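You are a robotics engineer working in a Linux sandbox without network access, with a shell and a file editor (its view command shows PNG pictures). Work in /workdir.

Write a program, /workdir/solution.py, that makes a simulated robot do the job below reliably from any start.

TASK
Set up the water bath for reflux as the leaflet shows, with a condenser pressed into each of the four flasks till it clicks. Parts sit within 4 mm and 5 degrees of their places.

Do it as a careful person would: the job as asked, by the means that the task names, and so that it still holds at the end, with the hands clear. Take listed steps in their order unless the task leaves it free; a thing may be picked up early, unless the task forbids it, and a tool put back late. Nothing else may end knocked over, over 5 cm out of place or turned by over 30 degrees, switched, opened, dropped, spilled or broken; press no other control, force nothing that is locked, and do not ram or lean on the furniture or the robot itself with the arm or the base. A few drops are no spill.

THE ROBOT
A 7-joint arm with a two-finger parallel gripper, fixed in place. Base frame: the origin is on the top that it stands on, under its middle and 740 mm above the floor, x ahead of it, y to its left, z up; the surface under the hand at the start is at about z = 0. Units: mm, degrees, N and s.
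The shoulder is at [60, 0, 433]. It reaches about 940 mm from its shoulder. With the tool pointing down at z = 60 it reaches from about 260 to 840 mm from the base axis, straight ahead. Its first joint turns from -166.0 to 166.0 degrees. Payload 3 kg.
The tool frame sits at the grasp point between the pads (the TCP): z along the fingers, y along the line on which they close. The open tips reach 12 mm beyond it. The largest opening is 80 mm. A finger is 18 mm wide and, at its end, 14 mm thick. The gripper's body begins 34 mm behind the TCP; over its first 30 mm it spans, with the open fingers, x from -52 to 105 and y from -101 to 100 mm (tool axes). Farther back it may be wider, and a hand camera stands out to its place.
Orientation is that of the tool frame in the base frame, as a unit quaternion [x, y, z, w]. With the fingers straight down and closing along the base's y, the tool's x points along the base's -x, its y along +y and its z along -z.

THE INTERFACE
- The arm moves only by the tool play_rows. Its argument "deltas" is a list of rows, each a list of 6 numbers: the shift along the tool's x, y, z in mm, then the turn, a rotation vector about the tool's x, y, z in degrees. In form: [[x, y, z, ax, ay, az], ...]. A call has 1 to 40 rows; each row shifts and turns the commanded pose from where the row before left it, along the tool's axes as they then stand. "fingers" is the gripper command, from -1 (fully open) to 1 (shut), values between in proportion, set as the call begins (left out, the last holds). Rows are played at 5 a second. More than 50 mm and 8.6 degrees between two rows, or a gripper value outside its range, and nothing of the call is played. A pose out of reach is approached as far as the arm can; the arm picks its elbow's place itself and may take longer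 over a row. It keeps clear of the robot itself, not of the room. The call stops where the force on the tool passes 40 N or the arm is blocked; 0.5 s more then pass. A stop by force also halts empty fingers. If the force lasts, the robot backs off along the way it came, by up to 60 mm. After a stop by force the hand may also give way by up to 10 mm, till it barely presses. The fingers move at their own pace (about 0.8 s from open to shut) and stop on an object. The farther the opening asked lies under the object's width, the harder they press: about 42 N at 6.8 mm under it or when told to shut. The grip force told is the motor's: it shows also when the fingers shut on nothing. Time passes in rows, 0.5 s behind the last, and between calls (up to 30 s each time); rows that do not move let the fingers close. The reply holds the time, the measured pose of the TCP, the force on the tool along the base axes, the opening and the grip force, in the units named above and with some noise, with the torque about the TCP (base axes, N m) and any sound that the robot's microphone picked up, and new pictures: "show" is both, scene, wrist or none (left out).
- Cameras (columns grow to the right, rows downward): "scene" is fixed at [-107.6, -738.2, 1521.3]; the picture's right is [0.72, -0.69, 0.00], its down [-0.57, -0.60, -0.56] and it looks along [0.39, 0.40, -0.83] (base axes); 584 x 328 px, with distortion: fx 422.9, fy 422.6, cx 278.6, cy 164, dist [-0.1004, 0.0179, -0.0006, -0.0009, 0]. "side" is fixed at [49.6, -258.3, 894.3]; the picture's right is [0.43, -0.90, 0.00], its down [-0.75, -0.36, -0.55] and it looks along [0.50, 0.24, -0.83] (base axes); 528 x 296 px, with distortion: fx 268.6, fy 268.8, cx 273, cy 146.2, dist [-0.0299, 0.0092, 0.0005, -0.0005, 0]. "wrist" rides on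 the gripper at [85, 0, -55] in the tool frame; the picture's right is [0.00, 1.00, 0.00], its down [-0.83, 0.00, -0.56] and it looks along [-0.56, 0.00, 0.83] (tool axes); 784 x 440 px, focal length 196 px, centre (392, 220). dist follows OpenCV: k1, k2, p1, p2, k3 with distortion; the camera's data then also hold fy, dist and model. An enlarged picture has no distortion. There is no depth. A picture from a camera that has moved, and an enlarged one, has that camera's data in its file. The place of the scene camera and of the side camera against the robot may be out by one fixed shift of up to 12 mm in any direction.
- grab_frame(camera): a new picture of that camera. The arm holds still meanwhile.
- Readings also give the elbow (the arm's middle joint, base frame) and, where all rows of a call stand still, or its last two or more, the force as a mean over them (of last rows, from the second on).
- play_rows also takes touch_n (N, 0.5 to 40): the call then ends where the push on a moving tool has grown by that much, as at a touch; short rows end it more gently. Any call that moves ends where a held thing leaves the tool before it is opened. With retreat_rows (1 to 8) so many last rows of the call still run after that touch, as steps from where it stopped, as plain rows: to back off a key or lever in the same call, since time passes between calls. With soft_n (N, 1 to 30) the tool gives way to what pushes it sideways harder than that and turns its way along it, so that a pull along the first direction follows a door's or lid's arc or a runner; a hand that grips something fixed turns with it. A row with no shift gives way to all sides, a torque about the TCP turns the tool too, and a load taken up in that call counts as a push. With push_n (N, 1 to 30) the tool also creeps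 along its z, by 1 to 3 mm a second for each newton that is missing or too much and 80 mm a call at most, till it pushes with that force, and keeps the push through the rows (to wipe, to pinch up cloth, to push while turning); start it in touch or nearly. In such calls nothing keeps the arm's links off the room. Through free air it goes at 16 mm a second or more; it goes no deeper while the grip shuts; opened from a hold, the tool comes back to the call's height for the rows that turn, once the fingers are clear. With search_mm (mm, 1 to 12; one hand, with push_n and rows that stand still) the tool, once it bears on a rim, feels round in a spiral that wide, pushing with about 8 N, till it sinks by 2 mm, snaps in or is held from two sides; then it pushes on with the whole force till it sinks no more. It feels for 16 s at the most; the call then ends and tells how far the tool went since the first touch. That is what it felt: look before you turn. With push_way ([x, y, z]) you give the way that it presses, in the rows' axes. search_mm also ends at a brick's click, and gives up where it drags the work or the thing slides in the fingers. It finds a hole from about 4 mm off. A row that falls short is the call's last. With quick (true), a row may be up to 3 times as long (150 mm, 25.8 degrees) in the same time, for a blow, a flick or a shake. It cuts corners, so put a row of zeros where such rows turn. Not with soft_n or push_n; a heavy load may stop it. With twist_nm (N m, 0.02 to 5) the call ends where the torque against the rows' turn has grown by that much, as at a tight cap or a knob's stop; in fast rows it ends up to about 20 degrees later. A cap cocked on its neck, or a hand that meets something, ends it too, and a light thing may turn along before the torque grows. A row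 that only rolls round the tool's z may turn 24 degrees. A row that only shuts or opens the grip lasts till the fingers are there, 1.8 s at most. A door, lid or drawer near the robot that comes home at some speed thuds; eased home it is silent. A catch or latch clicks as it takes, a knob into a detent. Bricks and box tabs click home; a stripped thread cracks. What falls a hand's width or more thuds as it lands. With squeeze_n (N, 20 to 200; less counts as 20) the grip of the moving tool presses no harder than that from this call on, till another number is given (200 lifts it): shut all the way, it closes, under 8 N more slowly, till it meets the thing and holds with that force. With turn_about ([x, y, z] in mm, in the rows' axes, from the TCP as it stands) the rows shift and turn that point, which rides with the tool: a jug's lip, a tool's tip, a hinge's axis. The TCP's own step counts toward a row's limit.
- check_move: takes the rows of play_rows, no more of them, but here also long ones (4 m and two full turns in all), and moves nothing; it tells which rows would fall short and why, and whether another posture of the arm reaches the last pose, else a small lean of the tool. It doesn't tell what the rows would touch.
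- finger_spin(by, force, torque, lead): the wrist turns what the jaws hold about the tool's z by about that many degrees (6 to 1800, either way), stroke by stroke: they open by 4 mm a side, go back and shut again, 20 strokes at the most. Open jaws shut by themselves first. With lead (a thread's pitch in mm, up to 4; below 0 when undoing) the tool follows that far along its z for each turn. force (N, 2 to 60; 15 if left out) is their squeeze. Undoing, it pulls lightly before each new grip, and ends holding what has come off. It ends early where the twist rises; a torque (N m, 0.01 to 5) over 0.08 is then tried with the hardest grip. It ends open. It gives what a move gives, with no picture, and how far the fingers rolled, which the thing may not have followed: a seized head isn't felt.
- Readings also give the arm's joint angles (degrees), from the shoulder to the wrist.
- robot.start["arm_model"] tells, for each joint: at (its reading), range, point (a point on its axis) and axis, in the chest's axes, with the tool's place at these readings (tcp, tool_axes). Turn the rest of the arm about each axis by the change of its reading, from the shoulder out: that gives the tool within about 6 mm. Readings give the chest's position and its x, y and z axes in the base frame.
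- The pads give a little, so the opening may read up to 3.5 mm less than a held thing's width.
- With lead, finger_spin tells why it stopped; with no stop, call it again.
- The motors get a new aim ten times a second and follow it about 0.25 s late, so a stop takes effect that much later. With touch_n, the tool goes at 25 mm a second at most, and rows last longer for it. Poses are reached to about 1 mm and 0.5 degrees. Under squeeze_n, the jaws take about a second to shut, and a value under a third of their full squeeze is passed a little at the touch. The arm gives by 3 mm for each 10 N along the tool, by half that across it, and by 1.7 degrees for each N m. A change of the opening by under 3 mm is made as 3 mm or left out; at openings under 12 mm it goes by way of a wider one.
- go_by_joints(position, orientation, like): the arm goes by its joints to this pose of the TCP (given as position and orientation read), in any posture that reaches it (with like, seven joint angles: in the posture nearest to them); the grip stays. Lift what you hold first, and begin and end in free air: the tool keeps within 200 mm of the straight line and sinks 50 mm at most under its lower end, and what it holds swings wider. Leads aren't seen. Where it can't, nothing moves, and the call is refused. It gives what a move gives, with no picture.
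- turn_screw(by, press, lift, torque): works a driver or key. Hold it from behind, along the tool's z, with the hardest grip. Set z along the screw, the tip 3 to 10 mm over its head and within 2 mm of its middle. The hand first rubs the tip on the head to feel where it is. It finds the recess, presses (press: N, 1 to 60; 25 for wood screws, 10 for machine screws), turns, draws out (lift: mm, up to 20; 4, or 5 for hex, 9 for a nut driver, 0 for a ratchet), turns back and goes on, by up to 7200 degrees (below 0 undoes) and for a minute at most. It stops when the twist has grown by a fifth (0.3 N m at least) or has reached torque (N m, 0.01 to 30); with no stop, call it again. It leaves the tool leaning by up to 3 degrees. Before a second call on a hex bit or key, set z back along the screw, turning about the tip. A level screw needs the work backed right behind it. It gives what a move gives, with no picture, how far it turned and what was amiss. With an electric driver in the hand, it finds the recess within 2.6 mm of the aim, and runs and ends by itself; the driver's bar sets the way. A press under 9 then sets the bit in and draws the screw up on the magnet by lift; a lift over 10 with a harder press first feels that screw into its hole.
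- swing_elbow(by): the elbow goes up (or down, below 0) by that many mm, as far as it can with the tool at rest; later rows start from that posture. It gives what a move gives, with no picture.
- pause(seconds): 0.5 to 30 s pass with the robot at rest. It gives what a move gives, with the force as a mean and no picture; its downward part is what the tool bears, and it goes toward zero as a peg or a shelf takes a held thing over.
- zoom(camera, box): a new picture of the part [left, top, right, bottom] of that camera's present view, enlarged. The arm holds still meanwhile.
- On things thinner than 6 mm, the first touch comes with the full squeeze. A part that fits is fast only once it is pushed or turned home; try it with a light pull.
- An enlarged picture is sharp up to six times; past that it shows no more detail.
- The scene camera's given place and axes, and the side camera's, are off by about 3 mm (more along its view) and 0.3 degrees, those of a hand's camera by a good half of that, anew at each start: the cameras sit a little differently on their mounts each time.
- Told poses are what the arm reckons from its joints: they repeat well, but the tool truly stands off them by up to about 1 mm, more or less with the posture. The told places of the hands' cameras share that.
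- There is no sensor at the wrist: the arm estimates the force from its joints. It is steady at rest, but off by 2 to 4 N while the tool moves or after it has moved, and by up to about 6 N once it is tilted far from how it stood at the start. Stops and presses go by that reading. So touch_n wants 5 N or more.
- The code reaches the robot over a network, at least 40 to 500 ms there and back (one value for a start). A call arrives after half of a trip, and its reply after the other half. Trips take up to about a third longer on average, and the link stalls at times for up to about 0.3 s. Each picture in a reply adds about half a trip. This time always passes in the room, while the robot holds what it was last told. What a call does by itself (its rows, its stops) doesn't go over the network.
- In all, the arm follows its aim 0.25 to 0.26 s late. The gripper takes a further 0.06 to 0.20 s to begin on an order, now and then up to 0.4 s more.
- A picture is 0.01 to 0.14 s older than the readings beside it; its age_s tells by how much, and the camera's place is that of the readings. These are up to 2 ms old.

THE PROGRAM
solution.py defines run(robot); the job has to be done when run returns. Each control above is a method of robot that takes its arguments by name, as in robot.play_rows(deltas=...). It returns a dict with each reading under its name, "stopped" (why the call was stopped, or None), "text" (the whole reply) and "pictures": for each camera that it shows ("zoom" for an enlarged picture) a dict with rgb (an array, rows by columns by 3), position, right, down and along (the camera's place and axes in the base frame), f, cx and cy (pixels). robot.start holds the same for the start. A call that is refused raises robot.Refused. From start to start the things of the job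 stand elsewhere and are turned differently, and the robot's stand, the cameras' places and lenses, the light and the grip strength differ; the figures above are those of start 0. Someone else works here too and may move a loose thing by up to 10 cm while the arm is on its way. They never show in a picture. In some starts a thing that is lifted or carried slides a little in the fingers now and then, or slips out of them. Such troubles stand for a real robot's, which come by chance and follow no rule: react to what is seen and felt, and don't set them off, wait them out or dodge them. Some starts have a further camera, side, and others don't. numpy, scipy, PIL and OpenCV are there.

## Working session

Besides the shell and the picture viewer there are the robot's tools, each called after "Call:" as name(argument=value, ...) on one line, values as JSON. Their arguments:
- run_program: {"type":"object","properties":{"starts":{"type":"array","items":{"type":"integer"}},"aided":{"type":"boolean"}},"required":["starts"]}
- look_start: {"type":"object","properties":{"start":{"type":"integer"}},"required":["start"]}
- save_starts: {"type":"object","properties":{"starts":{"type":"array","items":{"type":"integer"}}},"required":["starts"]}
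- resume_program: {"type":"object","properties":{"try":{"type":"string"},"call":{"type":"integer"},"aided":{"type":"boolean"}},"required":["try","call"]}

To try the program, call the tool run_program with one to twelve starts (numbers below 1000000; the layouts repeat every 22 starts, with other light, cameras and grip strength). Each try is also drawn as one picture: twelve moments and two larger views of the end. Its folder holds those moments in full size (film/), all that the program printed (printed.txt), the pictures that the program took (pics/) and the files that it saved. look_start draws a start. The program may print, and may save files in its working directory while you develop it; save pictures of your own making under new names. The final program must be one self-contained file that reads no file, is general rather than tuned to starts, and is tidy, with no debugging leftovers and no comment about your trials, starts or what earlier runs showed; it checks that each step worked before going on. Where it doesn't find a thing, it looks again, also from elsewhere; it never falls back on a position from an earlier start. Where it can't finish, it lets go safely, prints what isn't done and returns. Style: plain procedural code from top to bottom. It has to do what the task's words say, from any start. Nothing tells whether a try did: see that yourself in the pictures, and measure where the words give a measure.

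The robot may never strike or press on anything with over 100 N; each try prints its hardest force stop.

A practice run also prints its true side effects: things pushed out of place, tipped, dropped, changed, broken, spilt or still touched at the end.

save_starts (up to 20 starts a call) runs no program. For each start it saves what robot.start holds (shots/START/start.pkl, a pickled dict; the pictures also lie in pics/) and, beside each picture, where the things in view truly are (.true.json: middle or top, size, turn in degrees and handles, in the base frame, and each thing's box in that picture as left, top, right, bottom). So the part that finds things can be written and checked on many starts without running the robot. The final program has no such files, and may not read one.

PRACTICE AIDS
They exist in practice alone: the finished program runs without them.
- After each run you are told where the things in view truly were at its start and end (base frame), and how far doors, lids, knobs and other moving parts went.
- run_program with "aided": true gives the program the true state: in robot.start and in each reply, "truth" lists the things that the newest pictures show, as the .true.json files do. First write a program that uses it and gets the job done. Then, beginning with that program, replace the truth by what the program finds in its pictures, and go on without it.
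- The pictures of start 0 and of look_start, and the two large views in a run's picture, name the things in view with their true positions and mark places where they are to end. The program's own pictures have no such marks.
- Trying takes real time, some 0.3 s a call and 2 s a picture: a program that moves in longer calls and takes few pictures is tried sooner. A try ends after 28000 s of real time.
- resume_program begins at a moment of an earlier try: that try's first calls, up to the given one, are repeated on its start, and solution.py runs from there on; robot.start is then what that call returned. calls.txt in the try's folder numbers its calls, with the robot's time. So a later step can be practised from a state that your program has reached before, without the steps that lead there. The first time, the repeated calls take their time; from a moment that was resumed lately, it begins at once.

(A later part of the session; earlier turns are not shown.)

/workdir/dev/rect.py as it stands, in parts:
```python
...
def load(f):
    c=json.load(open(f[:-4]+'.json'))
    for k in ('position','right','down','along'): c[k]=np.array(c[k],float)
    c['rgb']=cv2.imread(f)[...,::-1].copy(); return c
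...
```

Call:
resume_program(try="019_start63", call=147, aided=true)

```text
start 63: the program ran to its end; ended at 382 s after 66 calls; force stops 0; side effects: none; picture: runs/047_start63/film.png
truly, at the start (base frame, mm): flask rack middle [248.0, 191.0, 36.0], turned 12.0 degrees; bath cover middle [264.0, -40.0, 18.0], turned 3.0 degrees; reflux flask middle [690.0, 25.0, 55.0], turned 157.0 degrees; cover ring middle [458.0, -94.0, 12.0], turned 167.0 degrees; reflux flask middle [792.0, 84.0, 55.0], turned 164.0 degrees; cover ring middle [561.0, -88.0, 12.0], turned 177.0 degrees; reflux flask middle [919.0, 24.0, 55.0], turned -179.0 degrees; cover ring middle [676.0, -116.0, 12.0], turned -173.0 degrees; reflux flask middle [822.0, -10.0, 55.0], turned -180.0 degrees; cover ring middle [780.0, -115.0, 12.0], turned -173.0 degrees; bath thermometer middle [870.0, 191.0, 101.0], turned 176.0 degrees; air condenser middle [665.0, 207.0, 124.0], turned 176.0 degrees; air condenser middle [715.0, 203.0, 124.0], turned 176.0 degrees; air condenser middle [765.0, 199.0, 124.0], turned 176.0 degrees; air condenser middle [815.0, 196.0, 124.0], turned 176.0 degrees
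truly, at the end (base frame, mm): flask rack middle [510.0, 80.0, 62.0], turned 0.0 degrees; bath cover middle [264.0, -40.0, 18.0], turned 3.0 degrees; reflux flask middle [554.0, 125.0, 85.0], turned -147.0 degrees; cover ring middle [458.0, -94.0, 12.0], turned 167.0 degrees; reflux flask middle [553.0, 37.0, 85.0], turned 177.0 degrees; cover ring middle [561.0, -88.0, 12.0], turned 177.0 degrees; reflux flask middle [465.0, 37.0, 85.0], turned -50.0 degrees; cover ring middle [676.0, -116.0, 12.0], turned -173.0 degrees; reflux flask middle [466.0, 125.0, 85.0], turned -162.0 degrees; cover ring middle [780.0, -115.0, 12.0], turned -173.0 degrees; bath thermometer middle [870.0, 191.0, 101.0], turned 176.0 degrees; air condenser middle [665.0, 208.0, 124.0], turned 176.0 degrees; air condenser middle [715.0, 203.0, 124.0], turned 176.0 degrees; air condenser middle [765.0, 199.0, 124.0], turned 176.0 degrees; air condenser middle [815.0, 196.0, 124.0], turned 176.0 degrees
150  262s TROUBLE text=it is out of reach
```

```bash
cd /workdir; python3 dev/final.py; cp solution.py dev/final_v4.py; mkdir -p dev_old8; cp dev/p*.py dev/log.py dev_old8/; grep -n -E "note\(|sys\.|pickle|open\(" solution.py | head; wc solution.py; awk 'length>120' solution.py | wc -l
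```

```text
undefined: set()
1870 lines
 1870 11913 89858 solution.py
0
```

Call:
run_program(starts=[136,137,138,139,140,141,142,143,144,145,146,148])

```text
start 136: the program ran to its end; ended at 847 s after 470 calls; force stops 0; side effects: none; picture: runs/048_start136/film.png
truly, at the start (base frame, mm): flask rack middle [308.0, -34.0, 36.0], turned 1.0 degrees; bath cover middle [216.0, -252.0, 18.0], turned -3.0 degrees; reflux flask middle [676.0, -177.0, 55.0], turned 170.0 degrees; cover ring middle [436.0, -296.0, 12.0], turned 155.0 degrees; reflux flask middle [783.0, -164.0, 55.0], turned -169.0 degrees; cover ring middle [571.0, -271.0, 12.0], turned -176.0 degrees; reflux flask middle [900.0, -184.0, 55.0], turned -177.0 degrees; cover ring middle [681.0, -311.0, 12.0], turned -173.0 degrees; reflux flask middle [892.0, -295.0, 55.0], turned -159.0 degrees; cover ring middle [793.0, -309.0, 12.0], turned 176.0 degrees; bath thermometer middle [900.0, -43.0, 101.0], turned -175.0 degrees; air condenser middle [696.0, -61.0, 124.0], turned -175.0 degrees; air condenser middle [746.0, -57.0, 124.0], turned -175.0 degrees; air condenser middle [795.0, -53.0, 124.0], turned -175.0 degrees; air condenser middle [845.0, -48.0, 124.0], turned -175.0 degrees
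truly, at the end (base frame, mm): flask rack middle [508.0, -120.0, 62.0], turned 0.0 degrees; bath cover middle [510.0, -121.0, 117.0], turned 0.0 degrees; reflux flask middle [553.0, -163.0, 85.0], turned -162.0 degrees; cover ring middle [553.0, -77.0, 115.0], turned -171.0 degrees; reflux flask middle [552.0, -75.0, 85.0], turned -166.0 degrees; cover ring middle [553.0, -164.0, 115.0], turned -168.0 degrees; reflux flask middle [466.0, -164.0, 85.0], turned -138.0 degrees; cover ring middle [466.0, -165.0, 115.0], turned -170.0 degrees; reflux flask middle [463.0, -75.0, 85.0], turned 24.0 degrees; cover ring middle [465.0, -77.0, 115.0], turned -171.0 degrees; bath thermometer middle [509.0, -45.0, 148.0], turned -73.0 degrees; air condenser middle [553.0, -163.0, 202.0], turned 172.0 degrees; air condenser middle [552.0, -75.0, 202.0], turned 136.0 degrees; air condenser middle [466.0, -164.0, 202.0], turned 167.0 degrees; air condenser middle [463.0, -75.0, 202.0], turned 178.0 degrees; leaflet middle [471.0, 174.0, 133.0], turned 0.0 degrees

start 137: the program ran to its end; ended at 960 s after 475 calls; force stops 0; side effects: none; picture: runs/048_start137/film.png
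truly, at the start (base frame, mm): flask rack middle [255.0, 190.0, 36.0], turned 3.0 degrees; bath cover middle [236.0, -30.0, 18.0], turned 0.0 degrees; reflux flask middle [668.0, 5.0, 55.0], turned 162.0 degrees; cover ring middle [415.0, -112.0, 12.0], turned -171.0 degrees; reflux flask middle [779.0, -7.0, 55.0], turned 180.0 degrees; cover ring middle [540.0, -79.0, 12.0], turned 170.0 degrees; reflux flask middle [916.0, 6.0, 55.0], turned -169.0 degrees; cover ring middle [664.0, -117.0, 12.0], turned -171.0 degrees; reflux flask middle [889.0, -89.0, 55.0], turned 165.0 degrees; cover ring middle [767.0, -98.0, 12.0], turned 174.0 degrees; bath thermometer middle [861.0, 130.0, 101.0], turned 161.0 degrees; air condenser middle [668.0, 197.0, 124.0], turned 161.0 degrees; air condenser middle [715.0, 180.0, 124.0], turned 161.0 degrees; air condenser middle [762.0, 164.0, 124.0], turned 161.0 degrees; air condenser middle [810.0, 148.0, 124.0], turned 161.0 degrees; leaflet middle [419.0, 418.0, 133.0], turned -1.0 degrees
truly, at the end (base frame, mm): flask rack middle [511.0, 80.0, 62.0], turned 0.0 degrees; bath cover middle [511.0, 80.0, 117.0], turned 0.0 degrees; reflux flask middle [553.0, 123.0, 85.0], turned -139.0 degrees; cover ring middle [467.0, 123.0, 115.0], turned -137.0 degrees; reflux flask middle [554.0, 35.0, 85.0], turned 170.0 degrees; cover ring middle [554.0, 124.0, 115.0], turned -152.0 degrees; reflux flask middle [467.0, 37.0, 85.0], turned -86.0 degrees; cover ring middle [554.0, 37.0, 115.0], turned -156.0 degrees; reflux flask middle [465.0, 123.0, 85.0], turned 38.0 degrees; cover ring middle [466.0, 36.0, 115.0], turned -173.0 degrees; bath thermometer middle [511.0, 155.0, 148.0], turned 177.0 degrees; air condenser middle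 [553.0, 123.0, 202.0], turned 157.0 degrees; air condenser middle [554.0, 35.0, 202.0], turned 136.0 degrees; air condenser middle [465.0, 123.0, 202.0], turned 165.0 degrees; air condenser middle [467.0, 37.0, 202.0], turned 155.0 degrees

start 138: the program ran to its end; ended at 765 s after 487 calls; force stops 0; side effects: none; picture: runs/048_start138/film.png
truly, at the start (base frame, mm): flask rack middle [290.0, 184.0, 36.0], turned -4.0 degrees; bath cover middle [270.0, -43.0, 18.0], turned -8.0 degrees; reflux flask middle [667.0, 62.0, 55.0], turned 168.0 degrees; cover ring middle [448.0, -93.0, 12.0], turned -179.0 degrees; reflux flask middle [774.0, 76.0, 55.0], turned -163.0 degrees; cover ring middle [552.0, -84.0, 12.0], turned -166.0 degrees; reflux flask middle [918.0, 124.0, 55.0], turned 156.0 degrees; cover ring middle [681.0, -49.0, 12.0], turned -169.0 degrees; reflux flask middle [937.0, -11.0, 55.0], turned -168.0 degrees; cover ring middle [826.0, -53.0, 12.0], turned 145.0 degrees; bath thermometer middle [787.0, 214.0, 101.0], turned 175.0 degrees; air condenser middle [583.0, 232.0, 124.0], turned 175.0 degrees; air condenser middle [632.0, 228.0, 124.0], turned 175.0 degrees; air condenser middle [682.0, 224.0, 124.0], turned 175.0 degrees; air condenser middle [732.0, 219.0, 124.0], turned 175.0 degrees
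truly, at the end (base frame, mm): flask rack middle [511.0, 80.0, 62.0], turned 0.0 degrees; bath cover middle [511.0, 81.0, 117.0], turned 0.0 degrees; reflux flask middle [554.0, 124.0, 85.0], turned -139.0 degrees; cover ring middle [466.0, 126.0, 115.0], turned -152.0 degrees; reflux flask middle [554.0, 36.0, 85.0], turned -165.0 degrees; cover ring middle [555.0, 126.0, 115.0], turned -136.0 degrees; reflux flask middle [467.0, 125.0, 85.0], turned -75.0 degrees; cover ring middle [556.0, 37.0, 115.0], turned -160.0 degrees; reflux flask middle [466.0, 37.0, 85.0], turned -78.0 degrees; cover ring middle [467.0, 37.0, 115.0], turned 170.0 degrees; bath thermometer middle [510.0, 157.0, 148.0], turned 177.0 degrees; air condenser middle [554.0, 124.0, 202.0], turned 165.0 degrees; air condenser middle [554.0, 36.0, 202.0], turned 128.0 degrees; air condenser middle [467.0, 125.0, 202.0], turned 172.0 degrees; air condenser middle [466.0, 37.0, 202.0], turned 158.0 degrees

start 139: the program ran to its end; ended at 895 s after 471 calls; force stops 0; side effects: none; picture: runs/048_start139/film.png
truly, at the start (base frame, mm): flask rack middle [239.0, 192.0, 36.0], turned 7.0 degrees; bath cover middle [264.0, -59.0, 18.0], turned 2.0 degrees; reflux flask middle [677.0, 38.0, 55.0], turned 165.0 degrees; cover ring middle [454.0, -94.0, 12.0], turned 172.0 degrees; reflux flask middle [792.0, 16.0, 55.0], turned -179.0 degrees; cover ring middle [559.0, -115.0, 12.0], turned -178.0 degrees; reflux flask middle [922.0, 16.0, 55.0], turned 176.0 degrees; cover ring middle [680.0, -60.0, 12.0], turned 173.0 degrees; reflux flask middle [883.0, -109.0, 55.0], turned 157.0 degrees; cover ring middle [785.0, -83.0, 12.0], turned 179.0 degrees; bath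 thermometer middle [885.0, 181.0, 101.0], turned -172.0 degrees; air condenser middle [682.0, 153.0, 124.0], turned -172.0 degrees; air condenser middle [732.0, 160.0, 124.0], turned -172.0 degrees; air condenser middle [781.0, 167.0, 124.0], turned -172.0 degrees; air condenser middle [831.0, 174.0, 124.0], turned -172.0 degrees; leaflet middle [588.0, 379.0, 133.0], turned 3.0 degrees
truly, at the end (base frame, mm): flask rack middle [511.0, 80.0, 62.0], turned -1.0 degrees; bath cover middle [511.0, 80.0, 117.0], turned 0.0 degrees; reflux flask middle [553.0, 124.0, 85.0], turned -169.0 degrees; cover ring middle [467.0, 124.0, 115.0], turned -158.0 degrees; reflux flask middle [555.0, 36.0, 85.0], turned -176.0 degrees; cover ring middle [555.0, 123.0, 115.0], turned -156.0 degrees; reflux flask middle [467.0, 37.0, 85.0], turned -108.0 degrees; cover ring middle [555.0, 36.0, 115.0], turned -177.0 degrees; reflux flask middle [467.0, 123.0, 85.0], turned 32.0 degrees; cover ring middle [468.0, 36.0, 115.0], turned -170.0 degrees; bath thermometer middle [511.0, 155.0, 148.0], turned -108.0 degrees; air condenser middle [553.0, 124.0, 202.0], turned -172.0 degrees; air condenser middle [555.0, 36.0, 202.0], turned -151.0 degrees; air condenser middle [467.0, 123.0, 202.0], turned -168.0 degrees; air condenser middle [467.0, 37.0, 202.0], turned -179.0 degrees

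start 140: the program ran to its end; ended at 894 s after 488 calls; force stops 0; side effects: none; picture: runs/048_start140/film.png
truly, at the start (base frame, mm): flask rack middle [248.0, 195.0, 36.0], turned -2.0 degrees; bath cover middle [281.0, -10.0, 18.0], turned 0.0 degrees; reflux flask middle [670.0, 134.0, 55.0], turned 164.0 degrees; cover ring middle [451.0, -87.0, 12.0], turned -170.0 degrees; reflux flask middle [780.0, 106.0, 55.0], turned 166.0 degrees; cover ring middle [560.0, -73.0, 12.0], turned 175.0 degrees; reflux flask middle [903.0, 76.0, 55.0], turned -174.0 degrees; cover ring middle [671.0, -124.0, 12.0], turned -180.0 degrees; reflux flask middle [933.0, -12.0, 55.0], turned 177.0 degrees; cover ring middle [705.0, -18.0, 12.0], turned 180.0 degrees; bath thermometer middle [816.0, 244.0, 101.0], turned -178.0 degrees; air condenser middle [612.0, 236.0, 124.0], turned -178.0 degrees; air condenser middle [662.0, 238.0, 124.0], turned -178.0 degrees; air condenser middle [711.0, 240.0, 124.0], turned -178.0 degrees; air condenser middle [761.0, 242.0, 124.0], turned -178.0 degrees
truly, at the end (base frame, mm): flask rack middle [511.0, 81.0, 62.0], turned 0.0 degrees; bath cover middle [509.0, 81.0, 117.0], turned 0.0 degrees; reflux flask middle [553.0, 124.0, 85.0], turned 165.0 degrees; cover ring middle [465.0, 125.0, 115.0], turned -140.0 degrees; reflux flask middle [553.0, 37.0, 85.0], turned 161.0 degrees; cover ring middle [553.0, 126.0, 115.0], turned -162.0 degrees; reflux flask middle [465.0, 124.0, 85.0], turned -13.0 degrees; cover ring middle [552.0, 37.0, 115.0], turned -164.0 degrees; reflux flask middle [466.0, 38.0, 85.0], turned -93.0 degrees; cover ring middle [464.0, 38.0, 115.0], turned -173.0 degrees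; bath thermometer middle [509.0, 157.0, 148.0], turned 177.0 degrees; air condenser middle [553.0, 124.0, 202.0], turned 173.0 degrees; air condenser middle [553.0, 37.0, 202.0], turned 138.0 degrees; air condenser middle [465.0, 124.0, 202.0], turned 179.0 degrees; air condenser middle [466.0, 38.0, 202.0], turned 168.0 degrees

start 141: the program ran to its end; ended at 763 s after 476 calls; force stops 0; side effects: none; picture: runs/048_start141/film.png
truly, at the start (base frame, mm): flask rack middle [272.0, 174.0, 36.0], turned 3.0 degrees; bath cover middle [246.0, -47.0, 18.0], turned 3.0 degrees; reflux flask middle [671.0, 77.0, 55.0], turned 160.0 degrees; cover ring middle [435.0, -72.0, 12.0], turned -163.0 degrees; reflux flask middle [796.0, 23.0, 55.0], turned 174.0 degrees; cover ring middle [547.0, -123.0, 12.0], turned 180.0 degrees; reflux flask middle [913.0, 35.0, 55.0], turned -166.0 degrees; cover ring middle [663.0, -119.0, 12.0], turned 176.0 degrees; reflux flask middle [931.0, -111.0, 55.0], turned -175.0 degrees; cover ring middle [792.0, -107.0, 12.0], turned 179.0 degrees; bath thermometer middle [916.0, 183.0, 101.0], turned 177.0 degrees; air condenser middle [711.0, 195.0, 124.0], turned 177.0 degrees; air condenser middle [761.0, 192.0, 124.0], turned 177.0 degrees; air condenser middle [811.0, 189.0, 124.0], turned 177.0 degrees; air condenser middle [861.0, 186.0, 124.0], turned 177.0 degrees
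truly, at the end (base frame, mm): flask rack middle [510.0, 80.0, 62.0], turned 0.0 degrees; bath cover middle [510.0, 80.0, 117.0], turned 0.0 degrees; reflux flask middle [553.0, 123.0, 85.0], turned -141.0 degrees; cover ring middle [466.0, 124.0, 115.0], turned -76.0 degrees; reflux flask middle [553.0, 36.0, 85.0], turned 161.0 degrees; cover ring middle [553.0, 124.0, 115.0], turned -152.0 degrees; reflux flask middle [467.0, 125.0, 85.0], turned -14.0 degrees; cover ring middle [553.0, 36.0, 115.0], turned -168.0 degrees; reflux flask middle [466.0, 35.0, 85.0], turned -78.0 degrees; cover ring middle [466.0, 37.0, 115.0], turned -167.0 degrees; bath thermometer middle [510.0, 156.0, 148.0], turned -2.0 degrees; air condenser middle [553.0, 123.0, 202.0], turned 174.0 degrees; air condenser middle [553.0, 36.0, 202.0], turned 136.0 degrees; air condenser middle [467.0, 125.0, 202.0], turned 179.0 degrees; air condenser middle [466.0, 35.0, 202.0], turned -161.0 degrees

start 142: the program ran to its end; ended at 823 s after 465 calls; force stops 0; side effects: none; picture: runs/048_start142/film.png
truly, at the start (base frame, mm): flask rack middle [297.0, 193.0, 36.0], turned 1.0 degrees; bath cover middle [281.0, -20.0, 18.0], turned 1.0 degrees; reflux flask middle [691.0, 8.0, 55.0], turned 167.0 degrees; cover ring middle [463.0, -77.0, 12.0], turned 179.0 degrees; reflux flask middle [787.0, -2.0, 55.0], turned 180.0 degrees; cover ring middle [562.0, -91.0, 12.0], turned 177.0 degrees; reflux flask middle [923.0, 26.0, 55.0], turned 149.0 degrees; cover ring middle [679.0, -96.0, 12.0], turned -174.0 degrees; reflux flask middle [931.0, -91.0, 55.0], turned -177.0 degrees; cover ring middle [804.0, -111.0, 12.0], turned 169.0 degrees; bath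 thermometer middle [930.0, 214.0, 101.0], turned -163.0 degrees; air condenser middle [735.0, 153.0, 124.0], turned -163.0 degrees; air condenser middle [782.0, 168.0, 124.0], turned -163.0 degrees; air condenser middle [830.0, 182.0, 124.0], turned -163.0 degrees; air condenser middle [878.0, 197.0, 124.0], turned -163.0 degrees; leaflet middle [476.0, 411.0, 133.0], turned -1.0 degrees
truly, at the end (base frame, mm): flask rack middle [509.0, 80.0, 62.0], turned 0.0 degrees; bath cover middle [510.0, 80.0, 117.0], turned 0.0 degrees; reflux flask middle [552.0, 124.0, 85.0], turned -150.0 degrees; cover ring middle [465.0, 125.0, 115.0], turned -124.0 degrees; reflux flask middle [554.0, 36.0, 85.0], turned 169.0 degrees; cover ring middle [553.0, 125.0, 115.0], turned -158.0 degrees; reflux flask middle [467.0, 123.0, 85.0], turned -124.0 degrees; cover ring middle [554.0, 37.0, 115.0], turned -161.0 degrees; reflux flask middle [466.0, 35.0, 85.0], turned -82.0 degrees; cover ring middle [466.0, 35.0, 115.0], turned -178.0 degrees; bath thermometer middle [510.0, 157.0, 148.0], turned 35.0 degrees; air condenser middle [552.0, 124.0, 202.0], turned -176.0 degrees; air condenser middle [554.0, 36.0, 202.0], turned -141.0 degrees; air condenser middle [467.0, 123.0, 202.0], turned -159.0 degrees; air condenser middle [466.0, 35.0, 202.0], turned -126.0 degrees

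start 143: the program ran to its end; ended at 892 s after 458 calls; force stops 0; side effects: none; picture: runs/048_start143/film.png
truly, at the start (base frame, mm): flask rack middle [67.0, -824.0, 36.0], turned 94.0 degrees; bath cover middle [308.0, -787.0, 18.0], turned 92.0 degrees; reflux flask middle [162.0, -392.0, 55.0], turned -119.0 degrees; cover ring middle [320.0, -614.0, 12.0], turned -90.0 degrees; reflux flask middle [159.0, -269.0, 55.0], turned -84.0 degrees; cover ring middle [327.0, -498.0, 12.0], turned -86.0 degrees; reflux flask middle [225.0, -147.0, 55.0], turned -101.0 degrees; cover ring middle [360.0, -381.0, 12.0], turned -107.0 degrees; reflux flask middle [363.0, -181.0, 55.0], turned -92.0 degrees; cover ring middle [347.0, -269.0, 12.0], turned -90.0 degrees; bath thermometer middle [58.0, -192.0, 101.0], turned -89.0 degrees; air condenser middle [61.0, -397.0, 124.0], turned -89.0 degrees; air condenser middle [60.0, -347.0, 124.0], turned -89.0 degrees; air condenser middle [60.0, -297.0, 124.0], turned -89.0 degrees; air condenser middle [59.0, -247.0, 124.0], turned -89.0 degrees
truly, at the end (base frame, mm): flask rack middle [170.0, -541.0, 62.0], turned 90.0 degrees; bath cover middle [171.0, -539.0, 117.0], turned 90.0 degrees; reflux flask middle [214.0, -584.0, 85.0], turned -90.0 degrees; cover ring middle [126.0, -495.0, 115.0], turned -87.0 degrees; reflux flask middle [215.0, -496.0, 85.0], turned -87.0 degrees; cover ring middle [126.0, -583.0, 115.0], turned -77.0 degrees; reflux flask middle [126.0, -495.0, 85.0], turned 176.0 degrees; cover ring middle [215.0, -583.0, 115.0], turned -131.0 degrees; reflux flask middle [127.0, -583.0, 85.0], turned -160.0 degrees; cover ring middle [215.0, -494.0, 115.0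], turned -120.0 degrees; bath thermometer middle [94.0, -539.0, 148.0], turned -101.0 degrees; air condenser middle [214.0, -584.0, 202.0], turned -75.0 degrees; air condenser middle [127.0, -583.0, 202.0], turned -53.0 degrees; air condenser middle [215.0, -496.0, 202.0], turned -72.0 degrees; air condenser middle [126.0, -495.0, 202.0], turned -129.0 degrees; leaflet middle [-158.0, -453.0, 133.0], turned 85.0 degrees

start 144: the program ran to its end; ended at 511 s after 255 calls; force stops 0; side effects: none; picture: runs/048_start144/film.png
truly, at the start (base frame, mm): flask rack middle [238.0, 176.0, 36.0], turned -7.0 degrees; bath cover middle [250.0, -42.0, 18.0], turned 0.0 degrees; reflux flask middle [688.0, 17.0, 55.0], turned -168.0 degrees; cover ring middle [446.0, -104.0, 12.0], turned 175.0 degrees; reflux flask middle [793.0, 5.0, 55.0], turned -173.0 degrees; cover ring middle [569.0, -64.0, 12.0], turned 171.0 degrees; reflux flask middle [910.0, 3.0, 55.0], turned -175.0 degrees; cover ring middle [680.0, -104.0, 12.0], turned 177.0 degrees; reflux flask middle [916.0, -90.0, 55.0], turned -179.0 degrees; cover ring middle [782.0, -113.0, 12.0], turned -175.0 degrees; bath thermometer middle [889.0, 116.0, 101.0], turned 169.0 degrees; air condenser middle [687.0, 155.0, 124.0], turned 169.0 degrees; air condenser middle [736.0, 145.0, 124.0], turned 169.0 degrees; air condenser middle [786.0, 136.0, 124.0], turned 169.0 degrees; air condenser middle [835.0, 126.0, 124.0], turned 169.0 degrees; leaflet middle [504.0, 413.0, 133.0], turned 0.0 degrees
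truly, at the end (base frame, mm): flask rack middle [512.0, 81.0, 62.0], turned 0.0 degrees; bath cover middle [250.0, -42.0, 18.0], turned 0.0 degrees; reflux flask middle [555.0, 125.0, 85.0], turned -155.0 degrees; cover ring middle [446.0, -104.0, 12.0], turned 175.0 degrees; reflux flask middle [555.0, 37.0, 85.0], turned 177.0 degrees; cover ring middle [569.0, -64.0, 12.0], turned 171.0 degrees; reflux flask middle [1005.0, 197.0, 23.0], turned 142.0 degrees; cover ring middle [680.0, -104.0, 12.0], turned 177.0 degrees; reflux flask middle [466.0, 124.0, 85.0], turned -18.0 degrees; cover ring middle [782.0, -113.0, 12.0], turned -175.0 degrees; bath thermometer middle [889.0, 116.0, 101.0], turned 169.0 degrees; air condenser middle [687.0, 154.0, 124.0], turned 177.0 degrees; air condenser middle [736.0, 145.0, 124.0], turned 169.0 degrees; air condenser middle [786.0, 136.0, 124.0], turned 169.0 degrees; air condenser middle [835.0, 126.0, 124.0], turned 169.0 degrees; condenser holder middle [790.0, 135.0, 31.0], turned -11.0 degrees
Stopped: a flask has fallen over where it can be neither taken nor pushed into the open. Not in place: 1 x flask, 1 x cover, 4 x ring, 1 x thermometer, 4 x condenser

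start 145: the program ran to its end; ended at 572 s after 317 calls; force stops 0; side effects: none; picture: runs/048_start145/film.png
truly, at the start (base frame, mm): flask rack middle [51.0, -821.0, 36.0], turned 86.0 degrees; bath cover middle [274.0, -796.0, 18.0], turned 96.0 degrees; reflux flask middle [236.0, -378.0, 55.0], turned -62.0 degrees; cover ring middle [341.0, -611.0, 12.0], turned -97.0 degrees; reflux flask middle [215.0, -262.0, 55.0], turned -101.0 degrees; cover ring middle [345.0, -492.0, 12.0], turned -72.0 degrees; reflux flask middle [220.0, -119.0, 55.0], turned -98.0 degrees; cover ring middle [355.0, -368.0, 12.0], turned -84.0 degrees; reflux flask middle [355.0, -126.0, 55.0], turned -69.0 degrees; cover ring middle [341.0, -242.0, 12.0], turned -81.0 degrees; bath thermometer middle [104.0, -184.0, 101.0], turned -113.0 degrees; air condenser middle [25.0, -373.0, 124.0], turned -113.0 degrees; air condenser middle [44.0, -327.0, 124.0], turned -113.0 degrees; air condenser middle [64.0, -281.0, 124.0], turned -113.0 degrees; air condenser middle [83.0, -235.0, 124.0], turned -113.0 degrees; leaflet middle [-164.0, -526.0, 133.0], turned 91.0 degrees
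truly, at the end (base frame, mm): flask rack middle [170.0, -541.0, 62.0], turned 90.0 degrees; bath cover middle [176.0, -554.0, 124.0], turned 91.0 degrees; reflux flask middle [215.0, -584.0, 85.0], turned -118.0 degrees; cover ring middle [341.0, -611.0, 12.0], turned -97.0 degrees; reflux flask middle [216.0, -498.0, 85.0], turned -84.0 degrees; cover ring middle [345.0, -492.0, 12.0], turned -72.0 degrees; reflux flask middle [128.0, -497.0, 85.0], turned 102.0 degrees; cover ring middle [355.0, -368.0, 12.0], turned -84.0 degrees; reflux flask middle [127.0, -585.0, 85.0], turned -129.0 degrees; cover ring middle [341.0, -242.0, 12.0], turned -81.0 degrees; bath thermometer middle [104.0, -184.0, 101.0], turned -113.0 degrees; air condenser middle [25.0, -373.0, 124.0], turned -113.0 degrees; air condenser middle [44.0, -327.0, 124.0], turned -113.0 degrees; air condenser middle [64.0, -281.0, 124.0], turned -113.0 degrees; air condenser middle [83.0, -235.0, 124.0], turned -113.0 degrees; leaflet middle [-164.0, -526.0, 133.0], turned 91.0 degrees
Stopped: a cover is not in place: none was found. Not in place: 1 x cover, 4 x ring, 1 x thermometer, 4 x condenser

start 146: the program ran to its end; ended at 741 s after 465 calls; force stops 0; side effects: none; picture: runs/048_start146/film.png
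truly, at the start (base frame, mm): flask rack middle [287.0, 86.0, 36.0], turned -14.0 degrees; bath cover middle [215.0, -160.0, 18.0], turned 2.0 degrees; reflux flask middle [676.0, -77.0, 55.0], turned -158.0 degrees; cover ring middle [407.0, -165.0, 12.0], turned -169.0 degrees; reflux flask middle [778.0, -98.0, 55.0], turned 173.0 degrees; cover ring middle [534.0, -186.0, 12.0], turned 176.0 degrees; reflux flask middle [916.0, -103.0, 55.0], turned 163.0 degrees; cover ring middle [654.0, -213.0, 12.0], turned 180.0 degrees; reflux flask middle [919.0, -210.0, 55.0], turned -173.0 degrees; cover ring middle [796.0, -208.0, 12.0], turned -161.0 degrees; bath thermometer middle [927.0, 66.0, 101.0], turned -171.0 degrees; air condenser middle [725.0, 34.0, 124.0], turned -171.0 degrees; air condenser middle [774.0, 42.0, 124.0], turned -171.0 degrees; air condenser middle [823.0, 49.0, 124.0], turned -171.0 degrees; air condenser middle [873.0, 57.0, 124.0], turned -171.0 degrees; leaflet middle [492.0, 324.0, 133.0], turned -1.0 degrees
truly, at the end (base frame, mm): flask rack middle [512.0, -19.0, 62.0], turned 0.0 degrees; bath cover middle [510.0, -19.0, 117.0], turned 0.0 degrees; reflux flask middle [554.0, -63.0, 85.0], turned -128.0 degrees; cover ring middle [466.0, -62.0, 115.0], turned -123.0 degrees; reflux flask middle [554.0, 25.0, 85.0], turned 169.0 degrees; cover ring middle [555.0, -62.0, 115.0], turned -170.0 degrees; reflux flask middle [466.0, -63.0, 85.0], turned -115.0 degrees; cover ring middle [554.0, 25.0, 115.0], turned -158.0 degrees; reflux flask middle [466.0, 25.0, 85.0], turned 108.0 degrees; cover ring middle [466.0, 26.0, 115.0], turned -139.0 degrees; bath thermometer middle [511.0, 57.0, 148.0], turned 25.0 degrees; air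 condenser middle [554.0, -64.0, 202.0], turned 179.0 degrees; air condenser middle [554.0, 25.0, 202.0], turned 129.0 degrees; air condenser middle [466.0, -63.0, 202.0], turned 173.0 degrees; air condenser middle [466.0, 25.0, 202.0], turned 174.0 degrees; leaflet middle [492.0, 324.0, 133.0], turned -1.0 degrees

start 148: the program ran to its end; ended at 782 s after 464 calls; force stops 0; side effects: none; picture: runs/048_start148/film.png
truly, at the start (base frame, mm): flask rack middle [252.0, 198.0, 36.0], turned 3.0 degrees; bath cover middle [238.0, -28.0, 18.0], turned -4.0 degrees; reflux flask middle [664.0, 55.0, 55.0], turned -179.0 degrees; cover ring middle [414.0, -90.0, 12.0], turned -174.0 degrees; reflux flask middle [792.0, 35.0, 55.0], turned 159.0 degrees; cover ring middle [567.0, -101.0, 12.0], turned 169.0 degrees; reflux flask middle [921.0, 6.0, 55.0], turned 157.0 degrees; cover ring middle [674.0, -102.0, 12.0], turned 171.0 degrees; reflux flask middle [915.0, -95.0, 55.0], turned 166.0 degrees; cover ring middle [788.0, -89.0, 12.0], turned -168.0 degrees; bath thermometer middle [862.0, 154.0, 101.0], turned 170.0 degrees; air condenser middle [660.0, 189.0, 124.0], turned 170.0 degrees; air condenser middle [709.0, 181.0, 124.0], turned 170.0 degrees; air condenser middle [758.0, 172.0, 124.0], turned 170.0 degrees; air condenser middle [808.0, 164.0, 124.0], turned 170.0 degrees; condenser holder middle [763.0, 171.0, 31.0], turned -10.0 degrees
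truly, at the end (base frame, mm): flask rack middle [511.0, 79.0, 62.0], turned 0.0 degrees; bath cover middle [511.0, 80.0, 117.0], turned 0.0 degrees; reflux flask middle [554.0, 123.0, 85.0], turned -125.0 degrees; cover ring middle [466.0, 124.0, 115.0], turned -142.0 degrees; reflux flask middle [556.0, 34.0, 85.0], turned 175.0 degrees; cover ring middle [554.0, 125.0, 115.0], turned -166.0 degrees; reflux flask middle [466.0, 36.0, 85.0], turned -66.0 degrees; cover ring middle [555.0, 36.0, 115.0], turned -176.0 degrees; reflux flask middle [467.0, 124.0, 85.0], turned -111.0 degrees; cover ring middle [467.0, 36.0, 115.0], turned -156.0 degrees; bath thermometer middle [510.0, 155.0, 148.0], turned 176.0 degrees; air condenser middle [554.0, 123.0, 202.0], turned 167.0 degrees; air condenser middle [556.0, 34.0, 202.0], turned 143.0 degrees; air condenser middle [467.0, 124.0, 202.0], turned 173.0 degrees; air condenser middle [466.0, 36.0, 202.0], turned 162.0 degrees
```

```bash
cd /workdir; ls runs/048_start145/pics | tr '\n' ' '; echo; awk '{printf "%s:%s:%s ", $1,$2,substr($4,1,5)}' runs/048_start145/calls.txt | cut -d' ' -f150-320 | fold -w 200
```

```text
000_scene.json 000_scene.png 000_side.json 000_side.png 000_wrist.json 000_wrist.png 005_wrist.json 005_wrist.png 009_zoom.json 009_zoom.png 011_zoom.json 011_zoom.png 017_zoom.json 017_zoom.png 021_zoom.json 021_zoom.png 023_zoom.json 023_zoom.png 028_zoom.json 028_zoom.png 032_zoom.json 032_zoom.png 036_zoom.json 036_zoom.png 040_zoom.json 040_zoom.png 044_zoom.json 044_zoom.png 048_zoom.json 048_zoom.png 053_zoom.json 053_zoom.png 062_zoom.json 062_zoom.png 066_zoom.json 066_zoom.png 072_zoom.json 072_zoom.png 078_zoom.json 078_zoom.png 083_zoom.json 083_zoom.png 088_zoom.json 088_zoom.png 096_zoom.json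 096_zoom.png 099_zoom.json 099_zoom.png 100_zoom.json 100_zoom.png 108_zoom.json 108_zoom.png 113_zoom.json 113_zoom.png 117_zoom.json 117_zoom.png 125_zoom.json 125_zoom.png 128_zoom.json 128_zoom.png 129_zoom.json 129_zoom.png 137_zoom.json 137_zoom.png 141_zoom.json 141_zoom.png 146_zoom.json 146_zoom.png 154_zoom.json 154_zoom.png 156_zoom.json 156_zoom.png 157_zoom.json 157_zoom.png 165_zoom.json 165_zoom.png 169_zoom.json 169_zoom.png 174_zoom.json 174_zoom.png 181_zoom.json 181_zoom.png 184_zoom.json 184_zoom.png 185_zoom.json 185_zoom.png 192_zoom.json 192_zoom.png 197_zoom.json 197_zoom.png 201_zoom.json 201_zoom.png 209_zoom.json 209_zoom.png 217_zoom.json 217_zoom.png 220_zoom.json 220_zoom.png 223_zoom.json 223_zoom.png 226_zoom.json 226_zoom.png 230_zoom.json 230_zoom.png 233_zoom.json 233_zoom.png 236_zoom.json 236_zoom.png 239_zoom.json 239_zoom.png 243_zoom.json 243_zoom.png 246_zoom.json 246_zoom.png 249_zoom.json 249_zoom.png 252_zoom.json 252_zoom.png 256_zoom.json 256_zoom.png 259_zoom.json 259_zoom.png 262_zoom.json 262_zoom.png 265_zoom.json 265_zoom.png 269_zoom.json 269_zoom.png 272_zoom.json 272_zoom.png 275_zoom.json 275_zoom.png 278_zoom.json 278_zoom.png 281_zoom.json 281_zoom.png 285_zoom.json 285_zoom.png 288_zoom.json 288_zoom.png 291_zoom.json 291_zoom.png 294_zoom.json 294_zoom.png 298_zoom.json 298_zoom.png 301_zoom.json 301_zoom.png 304_zoom.json 304_zoom.png 307_zoom.json 307_zoom.png 310_zoom.json 310_zoom.png 314_zoom.json 314_zoom.png 317_zoom.json 317_zoom.png 320_zoom.json 320_zoom.png 323_zoom.json 323_zoom.png 326_zoom.json 326_zoom.png 330_zoom.json 330_zoom.png 333_zoom.json 333_zoom.png 336_zoom.json 336_zoom.png 339_zoom.json 339_zoom.png 342_zoom.json 342_zoom.png 345_zoom.json 345_zoom.png 349_zoom.json 349_zoom.png 352_zoom.json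 352_zoom.png 355_zoom.json 355_zoom.png 358_zoom.json 358_zoom.png 361_zoom.json 361_zoom.png 
150:281.8:zoom 151:288.1:play_ 152:288.2:zoom 153:289.3:zoom 154:292.1:play_ 155:293.2:play_ 156:294.9:play_ 157:296.6:play_ 158:297.9:play_ 159:299.6:play_ 160:299.8:zoom 161:303.0:play_ 162:305.9:go
_by 163:307.1:pause 164:307.3:zoom 165:315.0:go_by 166:315.2:check 167:317.7:play_ 168:317.9:zoom 169:319.9:play_ 170:322.1:play_ 171:323.5:play_ 172:324.6:play_ 173:325.9:play_ 174:328.1:play_ 175:32
8.3:zoom 176:331.4:play_ 177:332.8:play_ 178:334.5:play_ 179:336.5:play_ 180:339.0:go_by 181:340.2:pause 182:340.4:zoom 183:343.4:go_by 184:344.6:pause 185:344.8:zoom 186:349.5:go_by 187:350.7:pause 1
88:350.9:zoom 189:354.5:go_by 190:355.6:pause 191:355.8:zoom 192:359.0:go_by 193:360.2:pause 194:360.4:zoom 195:363.4:go_by 196:364.6:pause 197:364.8:zoom 198:369.0:go_by 199:370.1:pause 200:370.3:zoo
m 201:372.8:go_by 202:374.0:pause 203:374.1:zoom 204:378.0:go_by 205:379.2:pause 206:379.4:zoom 207:384.4:go_by 208:385.6:pause 209:385.7:zoom 210:387.6:go_by 211:388.8:pause 212:389.0:zoom 213:393.5:
go_by 214:394.7:pause 215:394.9:zoom 216:398.1:go_by 217:399.3:pause 218:399.5:zoom 219:402.7:go_by 220:403.9:pause 221:404.1:zoom 222:407.7:go_by 223:408.9:pause 224:409.0:zoom 225:413.9:go_by 226:41
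5.1:pause 227:415.3:zoom 228:417.9:go_by 229:419.2:pause 230:419.3:zoom 231:424.2:go_by 232:425.4:pause 233:425.5:zoom 234:430.8:go_by 235:432.0:pause 236:432.2:zoom 237:434.7:go_by 238:435.9:pause 23
9:436.1:zoom 240:440.0:go_by 241:441.2:pause 242:441.3:zoom 243:444.7:go_by 244:445.9:pause 245:446.0:zoom 246:449.0:go_by 247:450.2:pause 248:450.3:zoom 249:453.7:go_by 250:454.9:pause 251:455.1:zoom
 252:459.8:go_by 253:460.9:pause 254:461.1:zoom 255:464.4:go_by 256:465.5:pause 257:465.7:zoom 258:470.6:go_by 259:471.8:pause 260:472.0:zoom 261:477.9:go_by 262:479.1:pause 263:479.3:zoom 264:482.2:g
o_by 265:483.4:pause 266:483.6:zoom 267:487.2:go_by 268:488.4:pause 269:488.6:zoom 270:491.9:go_by 271:493.1:pause 272:493.3:zoom 273:496.2:go_by 274:497.4:pause 275:497.5:zoom 276:500.8:go_by 277:502
.0:pause 278:502.1:zoom 279:506.4:go_by 280:507.6:pause 281:507.8:zoom 282:511.1:go_by 283:512.3:pause 284:512.5:zoom 285:516.8:go_by 286:517.9:pause 287:518.1:zoom 288:523.8:go_by 289:525.0:pause 290
:525.1:zoom 291:527.2:go_by 292:528.4:pause 293:528.6:zoom 294:533.0:go_by 295:534.2:pause 296:534.4:zoom 297:538.0:go_by 298:539.2:pause 299:539.4:zoom 300:542.8:go_by 301:544.0:pause 302:544.1:zoom 
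303:547.6:go_by 304:548.8:pause 305:549.0:zoom 306:553.9:go_by 307:555.0:pause 308:555.2:zoom 309:557.8:go_by 310:559.0:pause 311:559.2:zoom 312:564.0:go_by 313:565.2:pause 314:565.4:zoom 315:570.5:go
_by 316:571.7:pause 317:571.9:zoom 
```

View /workdir/runs/048_start145/film.png

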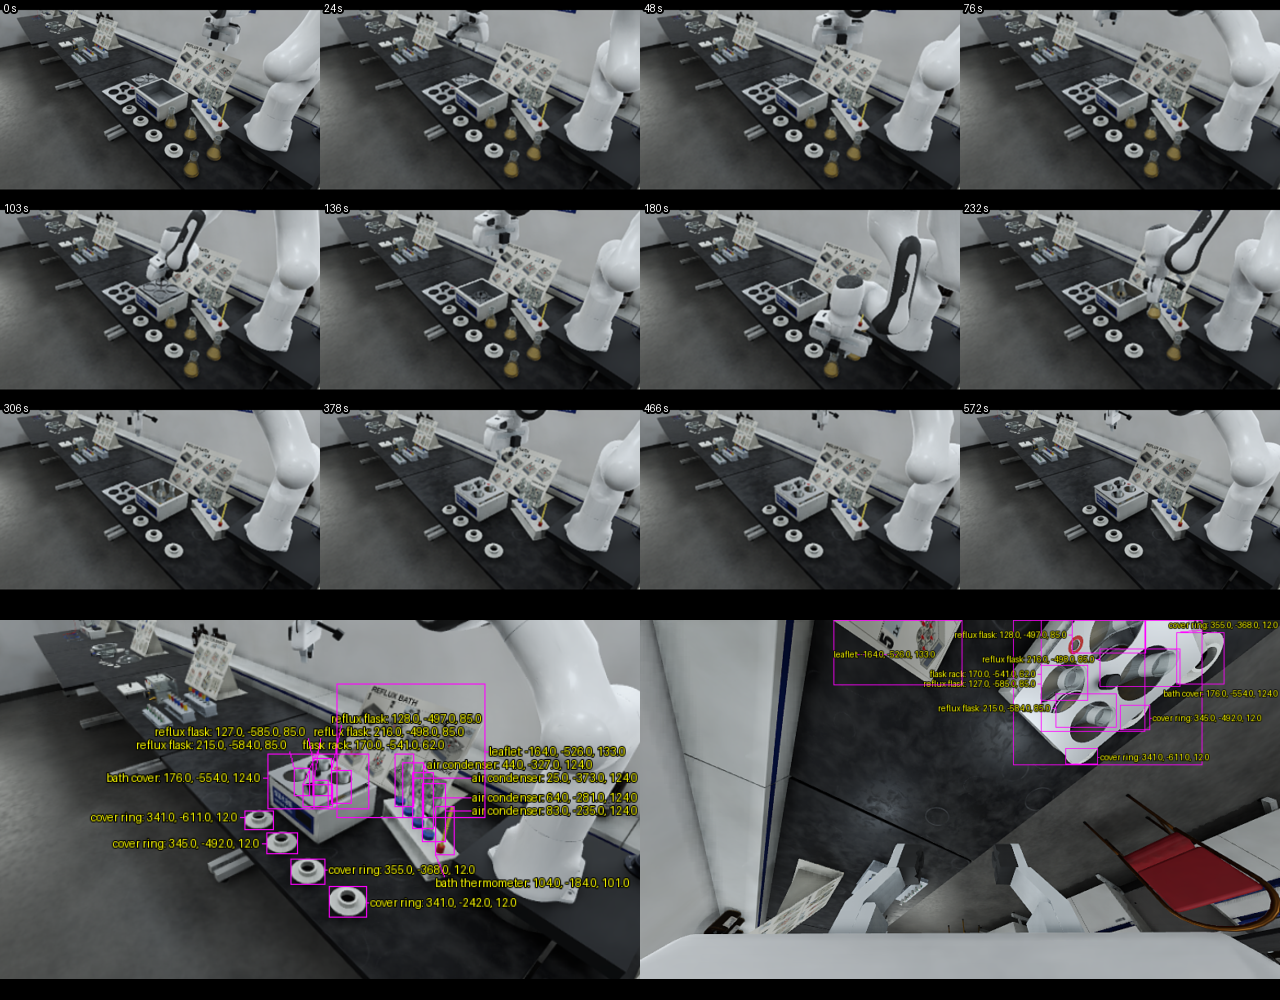

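```bash
cd /workdir; cat dev/mont.py; python3 dev/mont.py /tmp/m.png 2 runs/048_start145/pics/{197,201,209,217}_zoom.png 2>&1 | tail -2
```

```text
import sys,cv2,glob,numpy as np
# usage: mont.py out cols width rot files...
out,cols,w,rot=sys.argv[1],int(sys.argv[2]),int(sys.argv[3]),int(sys.argv[4])
ims=[]
for f in sys.argv[5:]:
    i=cv2.imread(f)
    if rot: i=cv2.rotate(i,cv2.ROTATE_180)
    i=cv2.resize(i,(w,int(w*440/784)),interpolation=cv2.INTER_AREA if w<i.shape[1] else cv2.INTER_CUBIC)
    cv2.putText(i,f.split('/')[-1][:-4],(3,12),0,0.45,(0,255,255),1)
    ims.append(i)
while len(ims)%cols: ims.append(ims[0]*0)
cv2.imwrite(out,np.vstack([np.hstack(ims[i:i+cols]) for i in range(0,len(ims),cols)]))
                                                ~~~^^^^^^^^^^^^^
ValueError: invalid literal for int() with base 10: 'runs/048_start145/pics/197_zoom.png'
```

```bash
cd /workdir; python3 dev/mont.py /tmp/m.png 2 640 0 runs/048_start145/pics/{201,209,217,220}_zoom.png; for n in 201 209; do python3 -c "
import json;d=json.load(open('runs/048_start145/pics/${n}_zoom.json'));print({k:d[k] for k in ('position','along')})"; done
```

```text
{'position': [263.7, -697.2, 112.2], 'along': [0.0852, -0.7962, -0.5991]}
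{'position': [261.9, -696.5, 223.3], 'along': [0.0827, -0.7967, -0.5987]}
```

View /tmp/m.png

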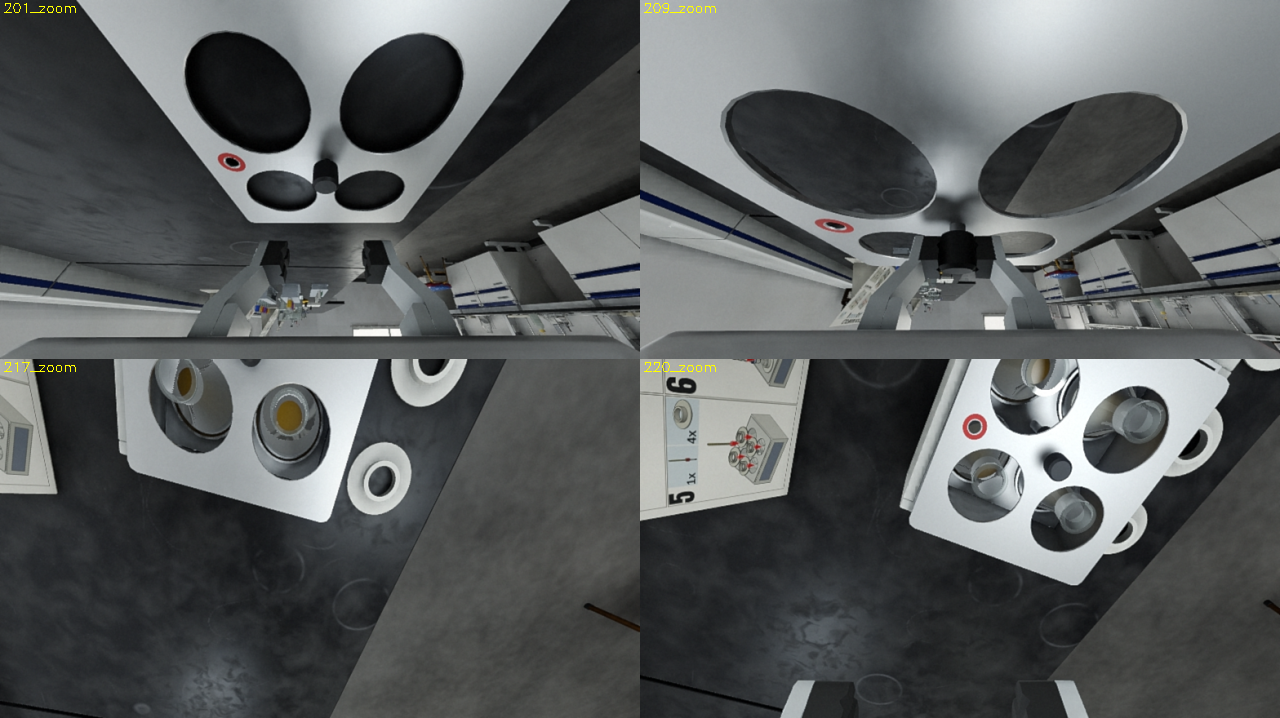

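```bash
cd /workdir; awk '{printf "%s:%s:%s ", $1,$2,substr($4,1,5)}' runs/048_start144/calls.txt | cut -d' ' -f125-260 | fold -w 200; ls runs/048_start144/pics | grep png | tr '\n' ' ' | cut -c480-
```

```text
125:223.2:zoom 126:229.5:go_by 127:229.6:check 128:231.8:play_ 129:231.9:zoom 130:233.5:play_ 131:235.7:play_ 132:237.4:play_ 133:238.4:play_ 134:239.6:play_ 135:241.0:play_ 136:241.8:play_ 137:243.4:
play_ 138:245.3:play_ 139:246.8:go_by 140:247.9:pause 141:248.0:zoom 142:252.3:go_by 143:252.4:check 144:254.6:play_ 145:254.7:zoom 146:256.3:play_ 147:258.5:play_ 148:259.7:play_ 149:260.9:play_ 150:
262.1:play_ 151:264.3:play_ 152:264.4:zoom 153:270.3:play_ 154:271.7:play_ 155:271.8:zoom 156:272.6:zoom 157:275.3:play_ 158:276.3:play_ 159:277.9:play_ 160:279.3:play_ 161:280.5:play_ 162:282.1:play_
 163:282.2:zoom 164:285.1:play_ 165:288.3:go_by 166:289.4:pause 167:289.5:zoom 168:294.6:go_by 169:295.7:pause 170:295.8:zoom 171:299.6:go_by 172:300.7:pause 173:300.8:zoom 174:304.6:go_by 175:305.6:p
ause 176:305.8:zoom 177:309.5:go_by 178:310.6:pause 179:310.7:zoom 180:316.2:go_by 181:317.3:pause 182:317.5:zoom 183:322.0:go_by 184:323.1:pause 185:323.2:zoom 186:328.8:go_by 187:329.9:pause 188:329
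.9:zoom 189:335.9:go_by 190:337.0:pause 191:337.1:zoom 192:343.4:go_by 193:344.6:pause 194:344.6:zoom 195:365.6:go_by 196:366.7:pause 197:366.8:zoom 198:384.6:go_by 199:384.7:check 200:386.4:play_ 201
:386.4:zoom 202:388.0:play_ 203:390.2:play_ 204:391.4:play_ 205:392.4:play_ 206:394.2:play_ 207:395.2:play_ 208:395.3:zoom 209:399.2:play_ 210:399.3:zoom 211:401.2:check 212:406.8:play_ 213:410.4:play
_ 214:417.4:play_ 215:418.6:play_ 216:426.2:play_ 217:426.3:zoom 218:431.4:play_ 219:432.6:play_ 220:433.6:play_ 221:435.2:play_ 222:436.6:play_ 223:438.6:play_ 224:439.9:play_ 225:441.5:play_ 226:443
.4:play_ 227:445.4:go_by 228:446.5:pause 229:446.6:zoom 230:460.0:go_by 231:461.0:pause 232:461.1:zoom 233:477.8:go_by 234:477.9:check 235:479.5:play_ 236:479.6:zoom 237:481.2:play_ 238:483.6:play_ 23
9:484.8:play_ 240:485.8:play_ 241:487.6:play_ 242:488.6:play_ 243:488.7:zoom 244:492.4:play_ 245:492.5:zoom 246:494.4:zoom 247:499.6:play_ 248:500.7:play_ 249:501.7:play_ 250:503.4:play_ 251:504.8:pla
y_ 252:506.6:play_ 253:507.9:play_ 254:509.5:play_ 255:511.4:play_ 
.png 173_zoom.png 180_zoom.png 184_zoom.png 185_zoom.png 192_zoom.png 197_zoom.png 200_zoom.png 204_zoom.png 207_zoom.png 210_zoom.png 214_zoom.png 217_zoom.png 220_zoom.png 224_zoom.png 227_zoom.png 231_zoom.png 236_zoom.png 243_zoom.png 245_zoom.png 253_zoom.png 266_zoom.png 270_zoom.png 274_zoom.png 282_zoom.png 284_zoom.png 285_zoom.png 
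```

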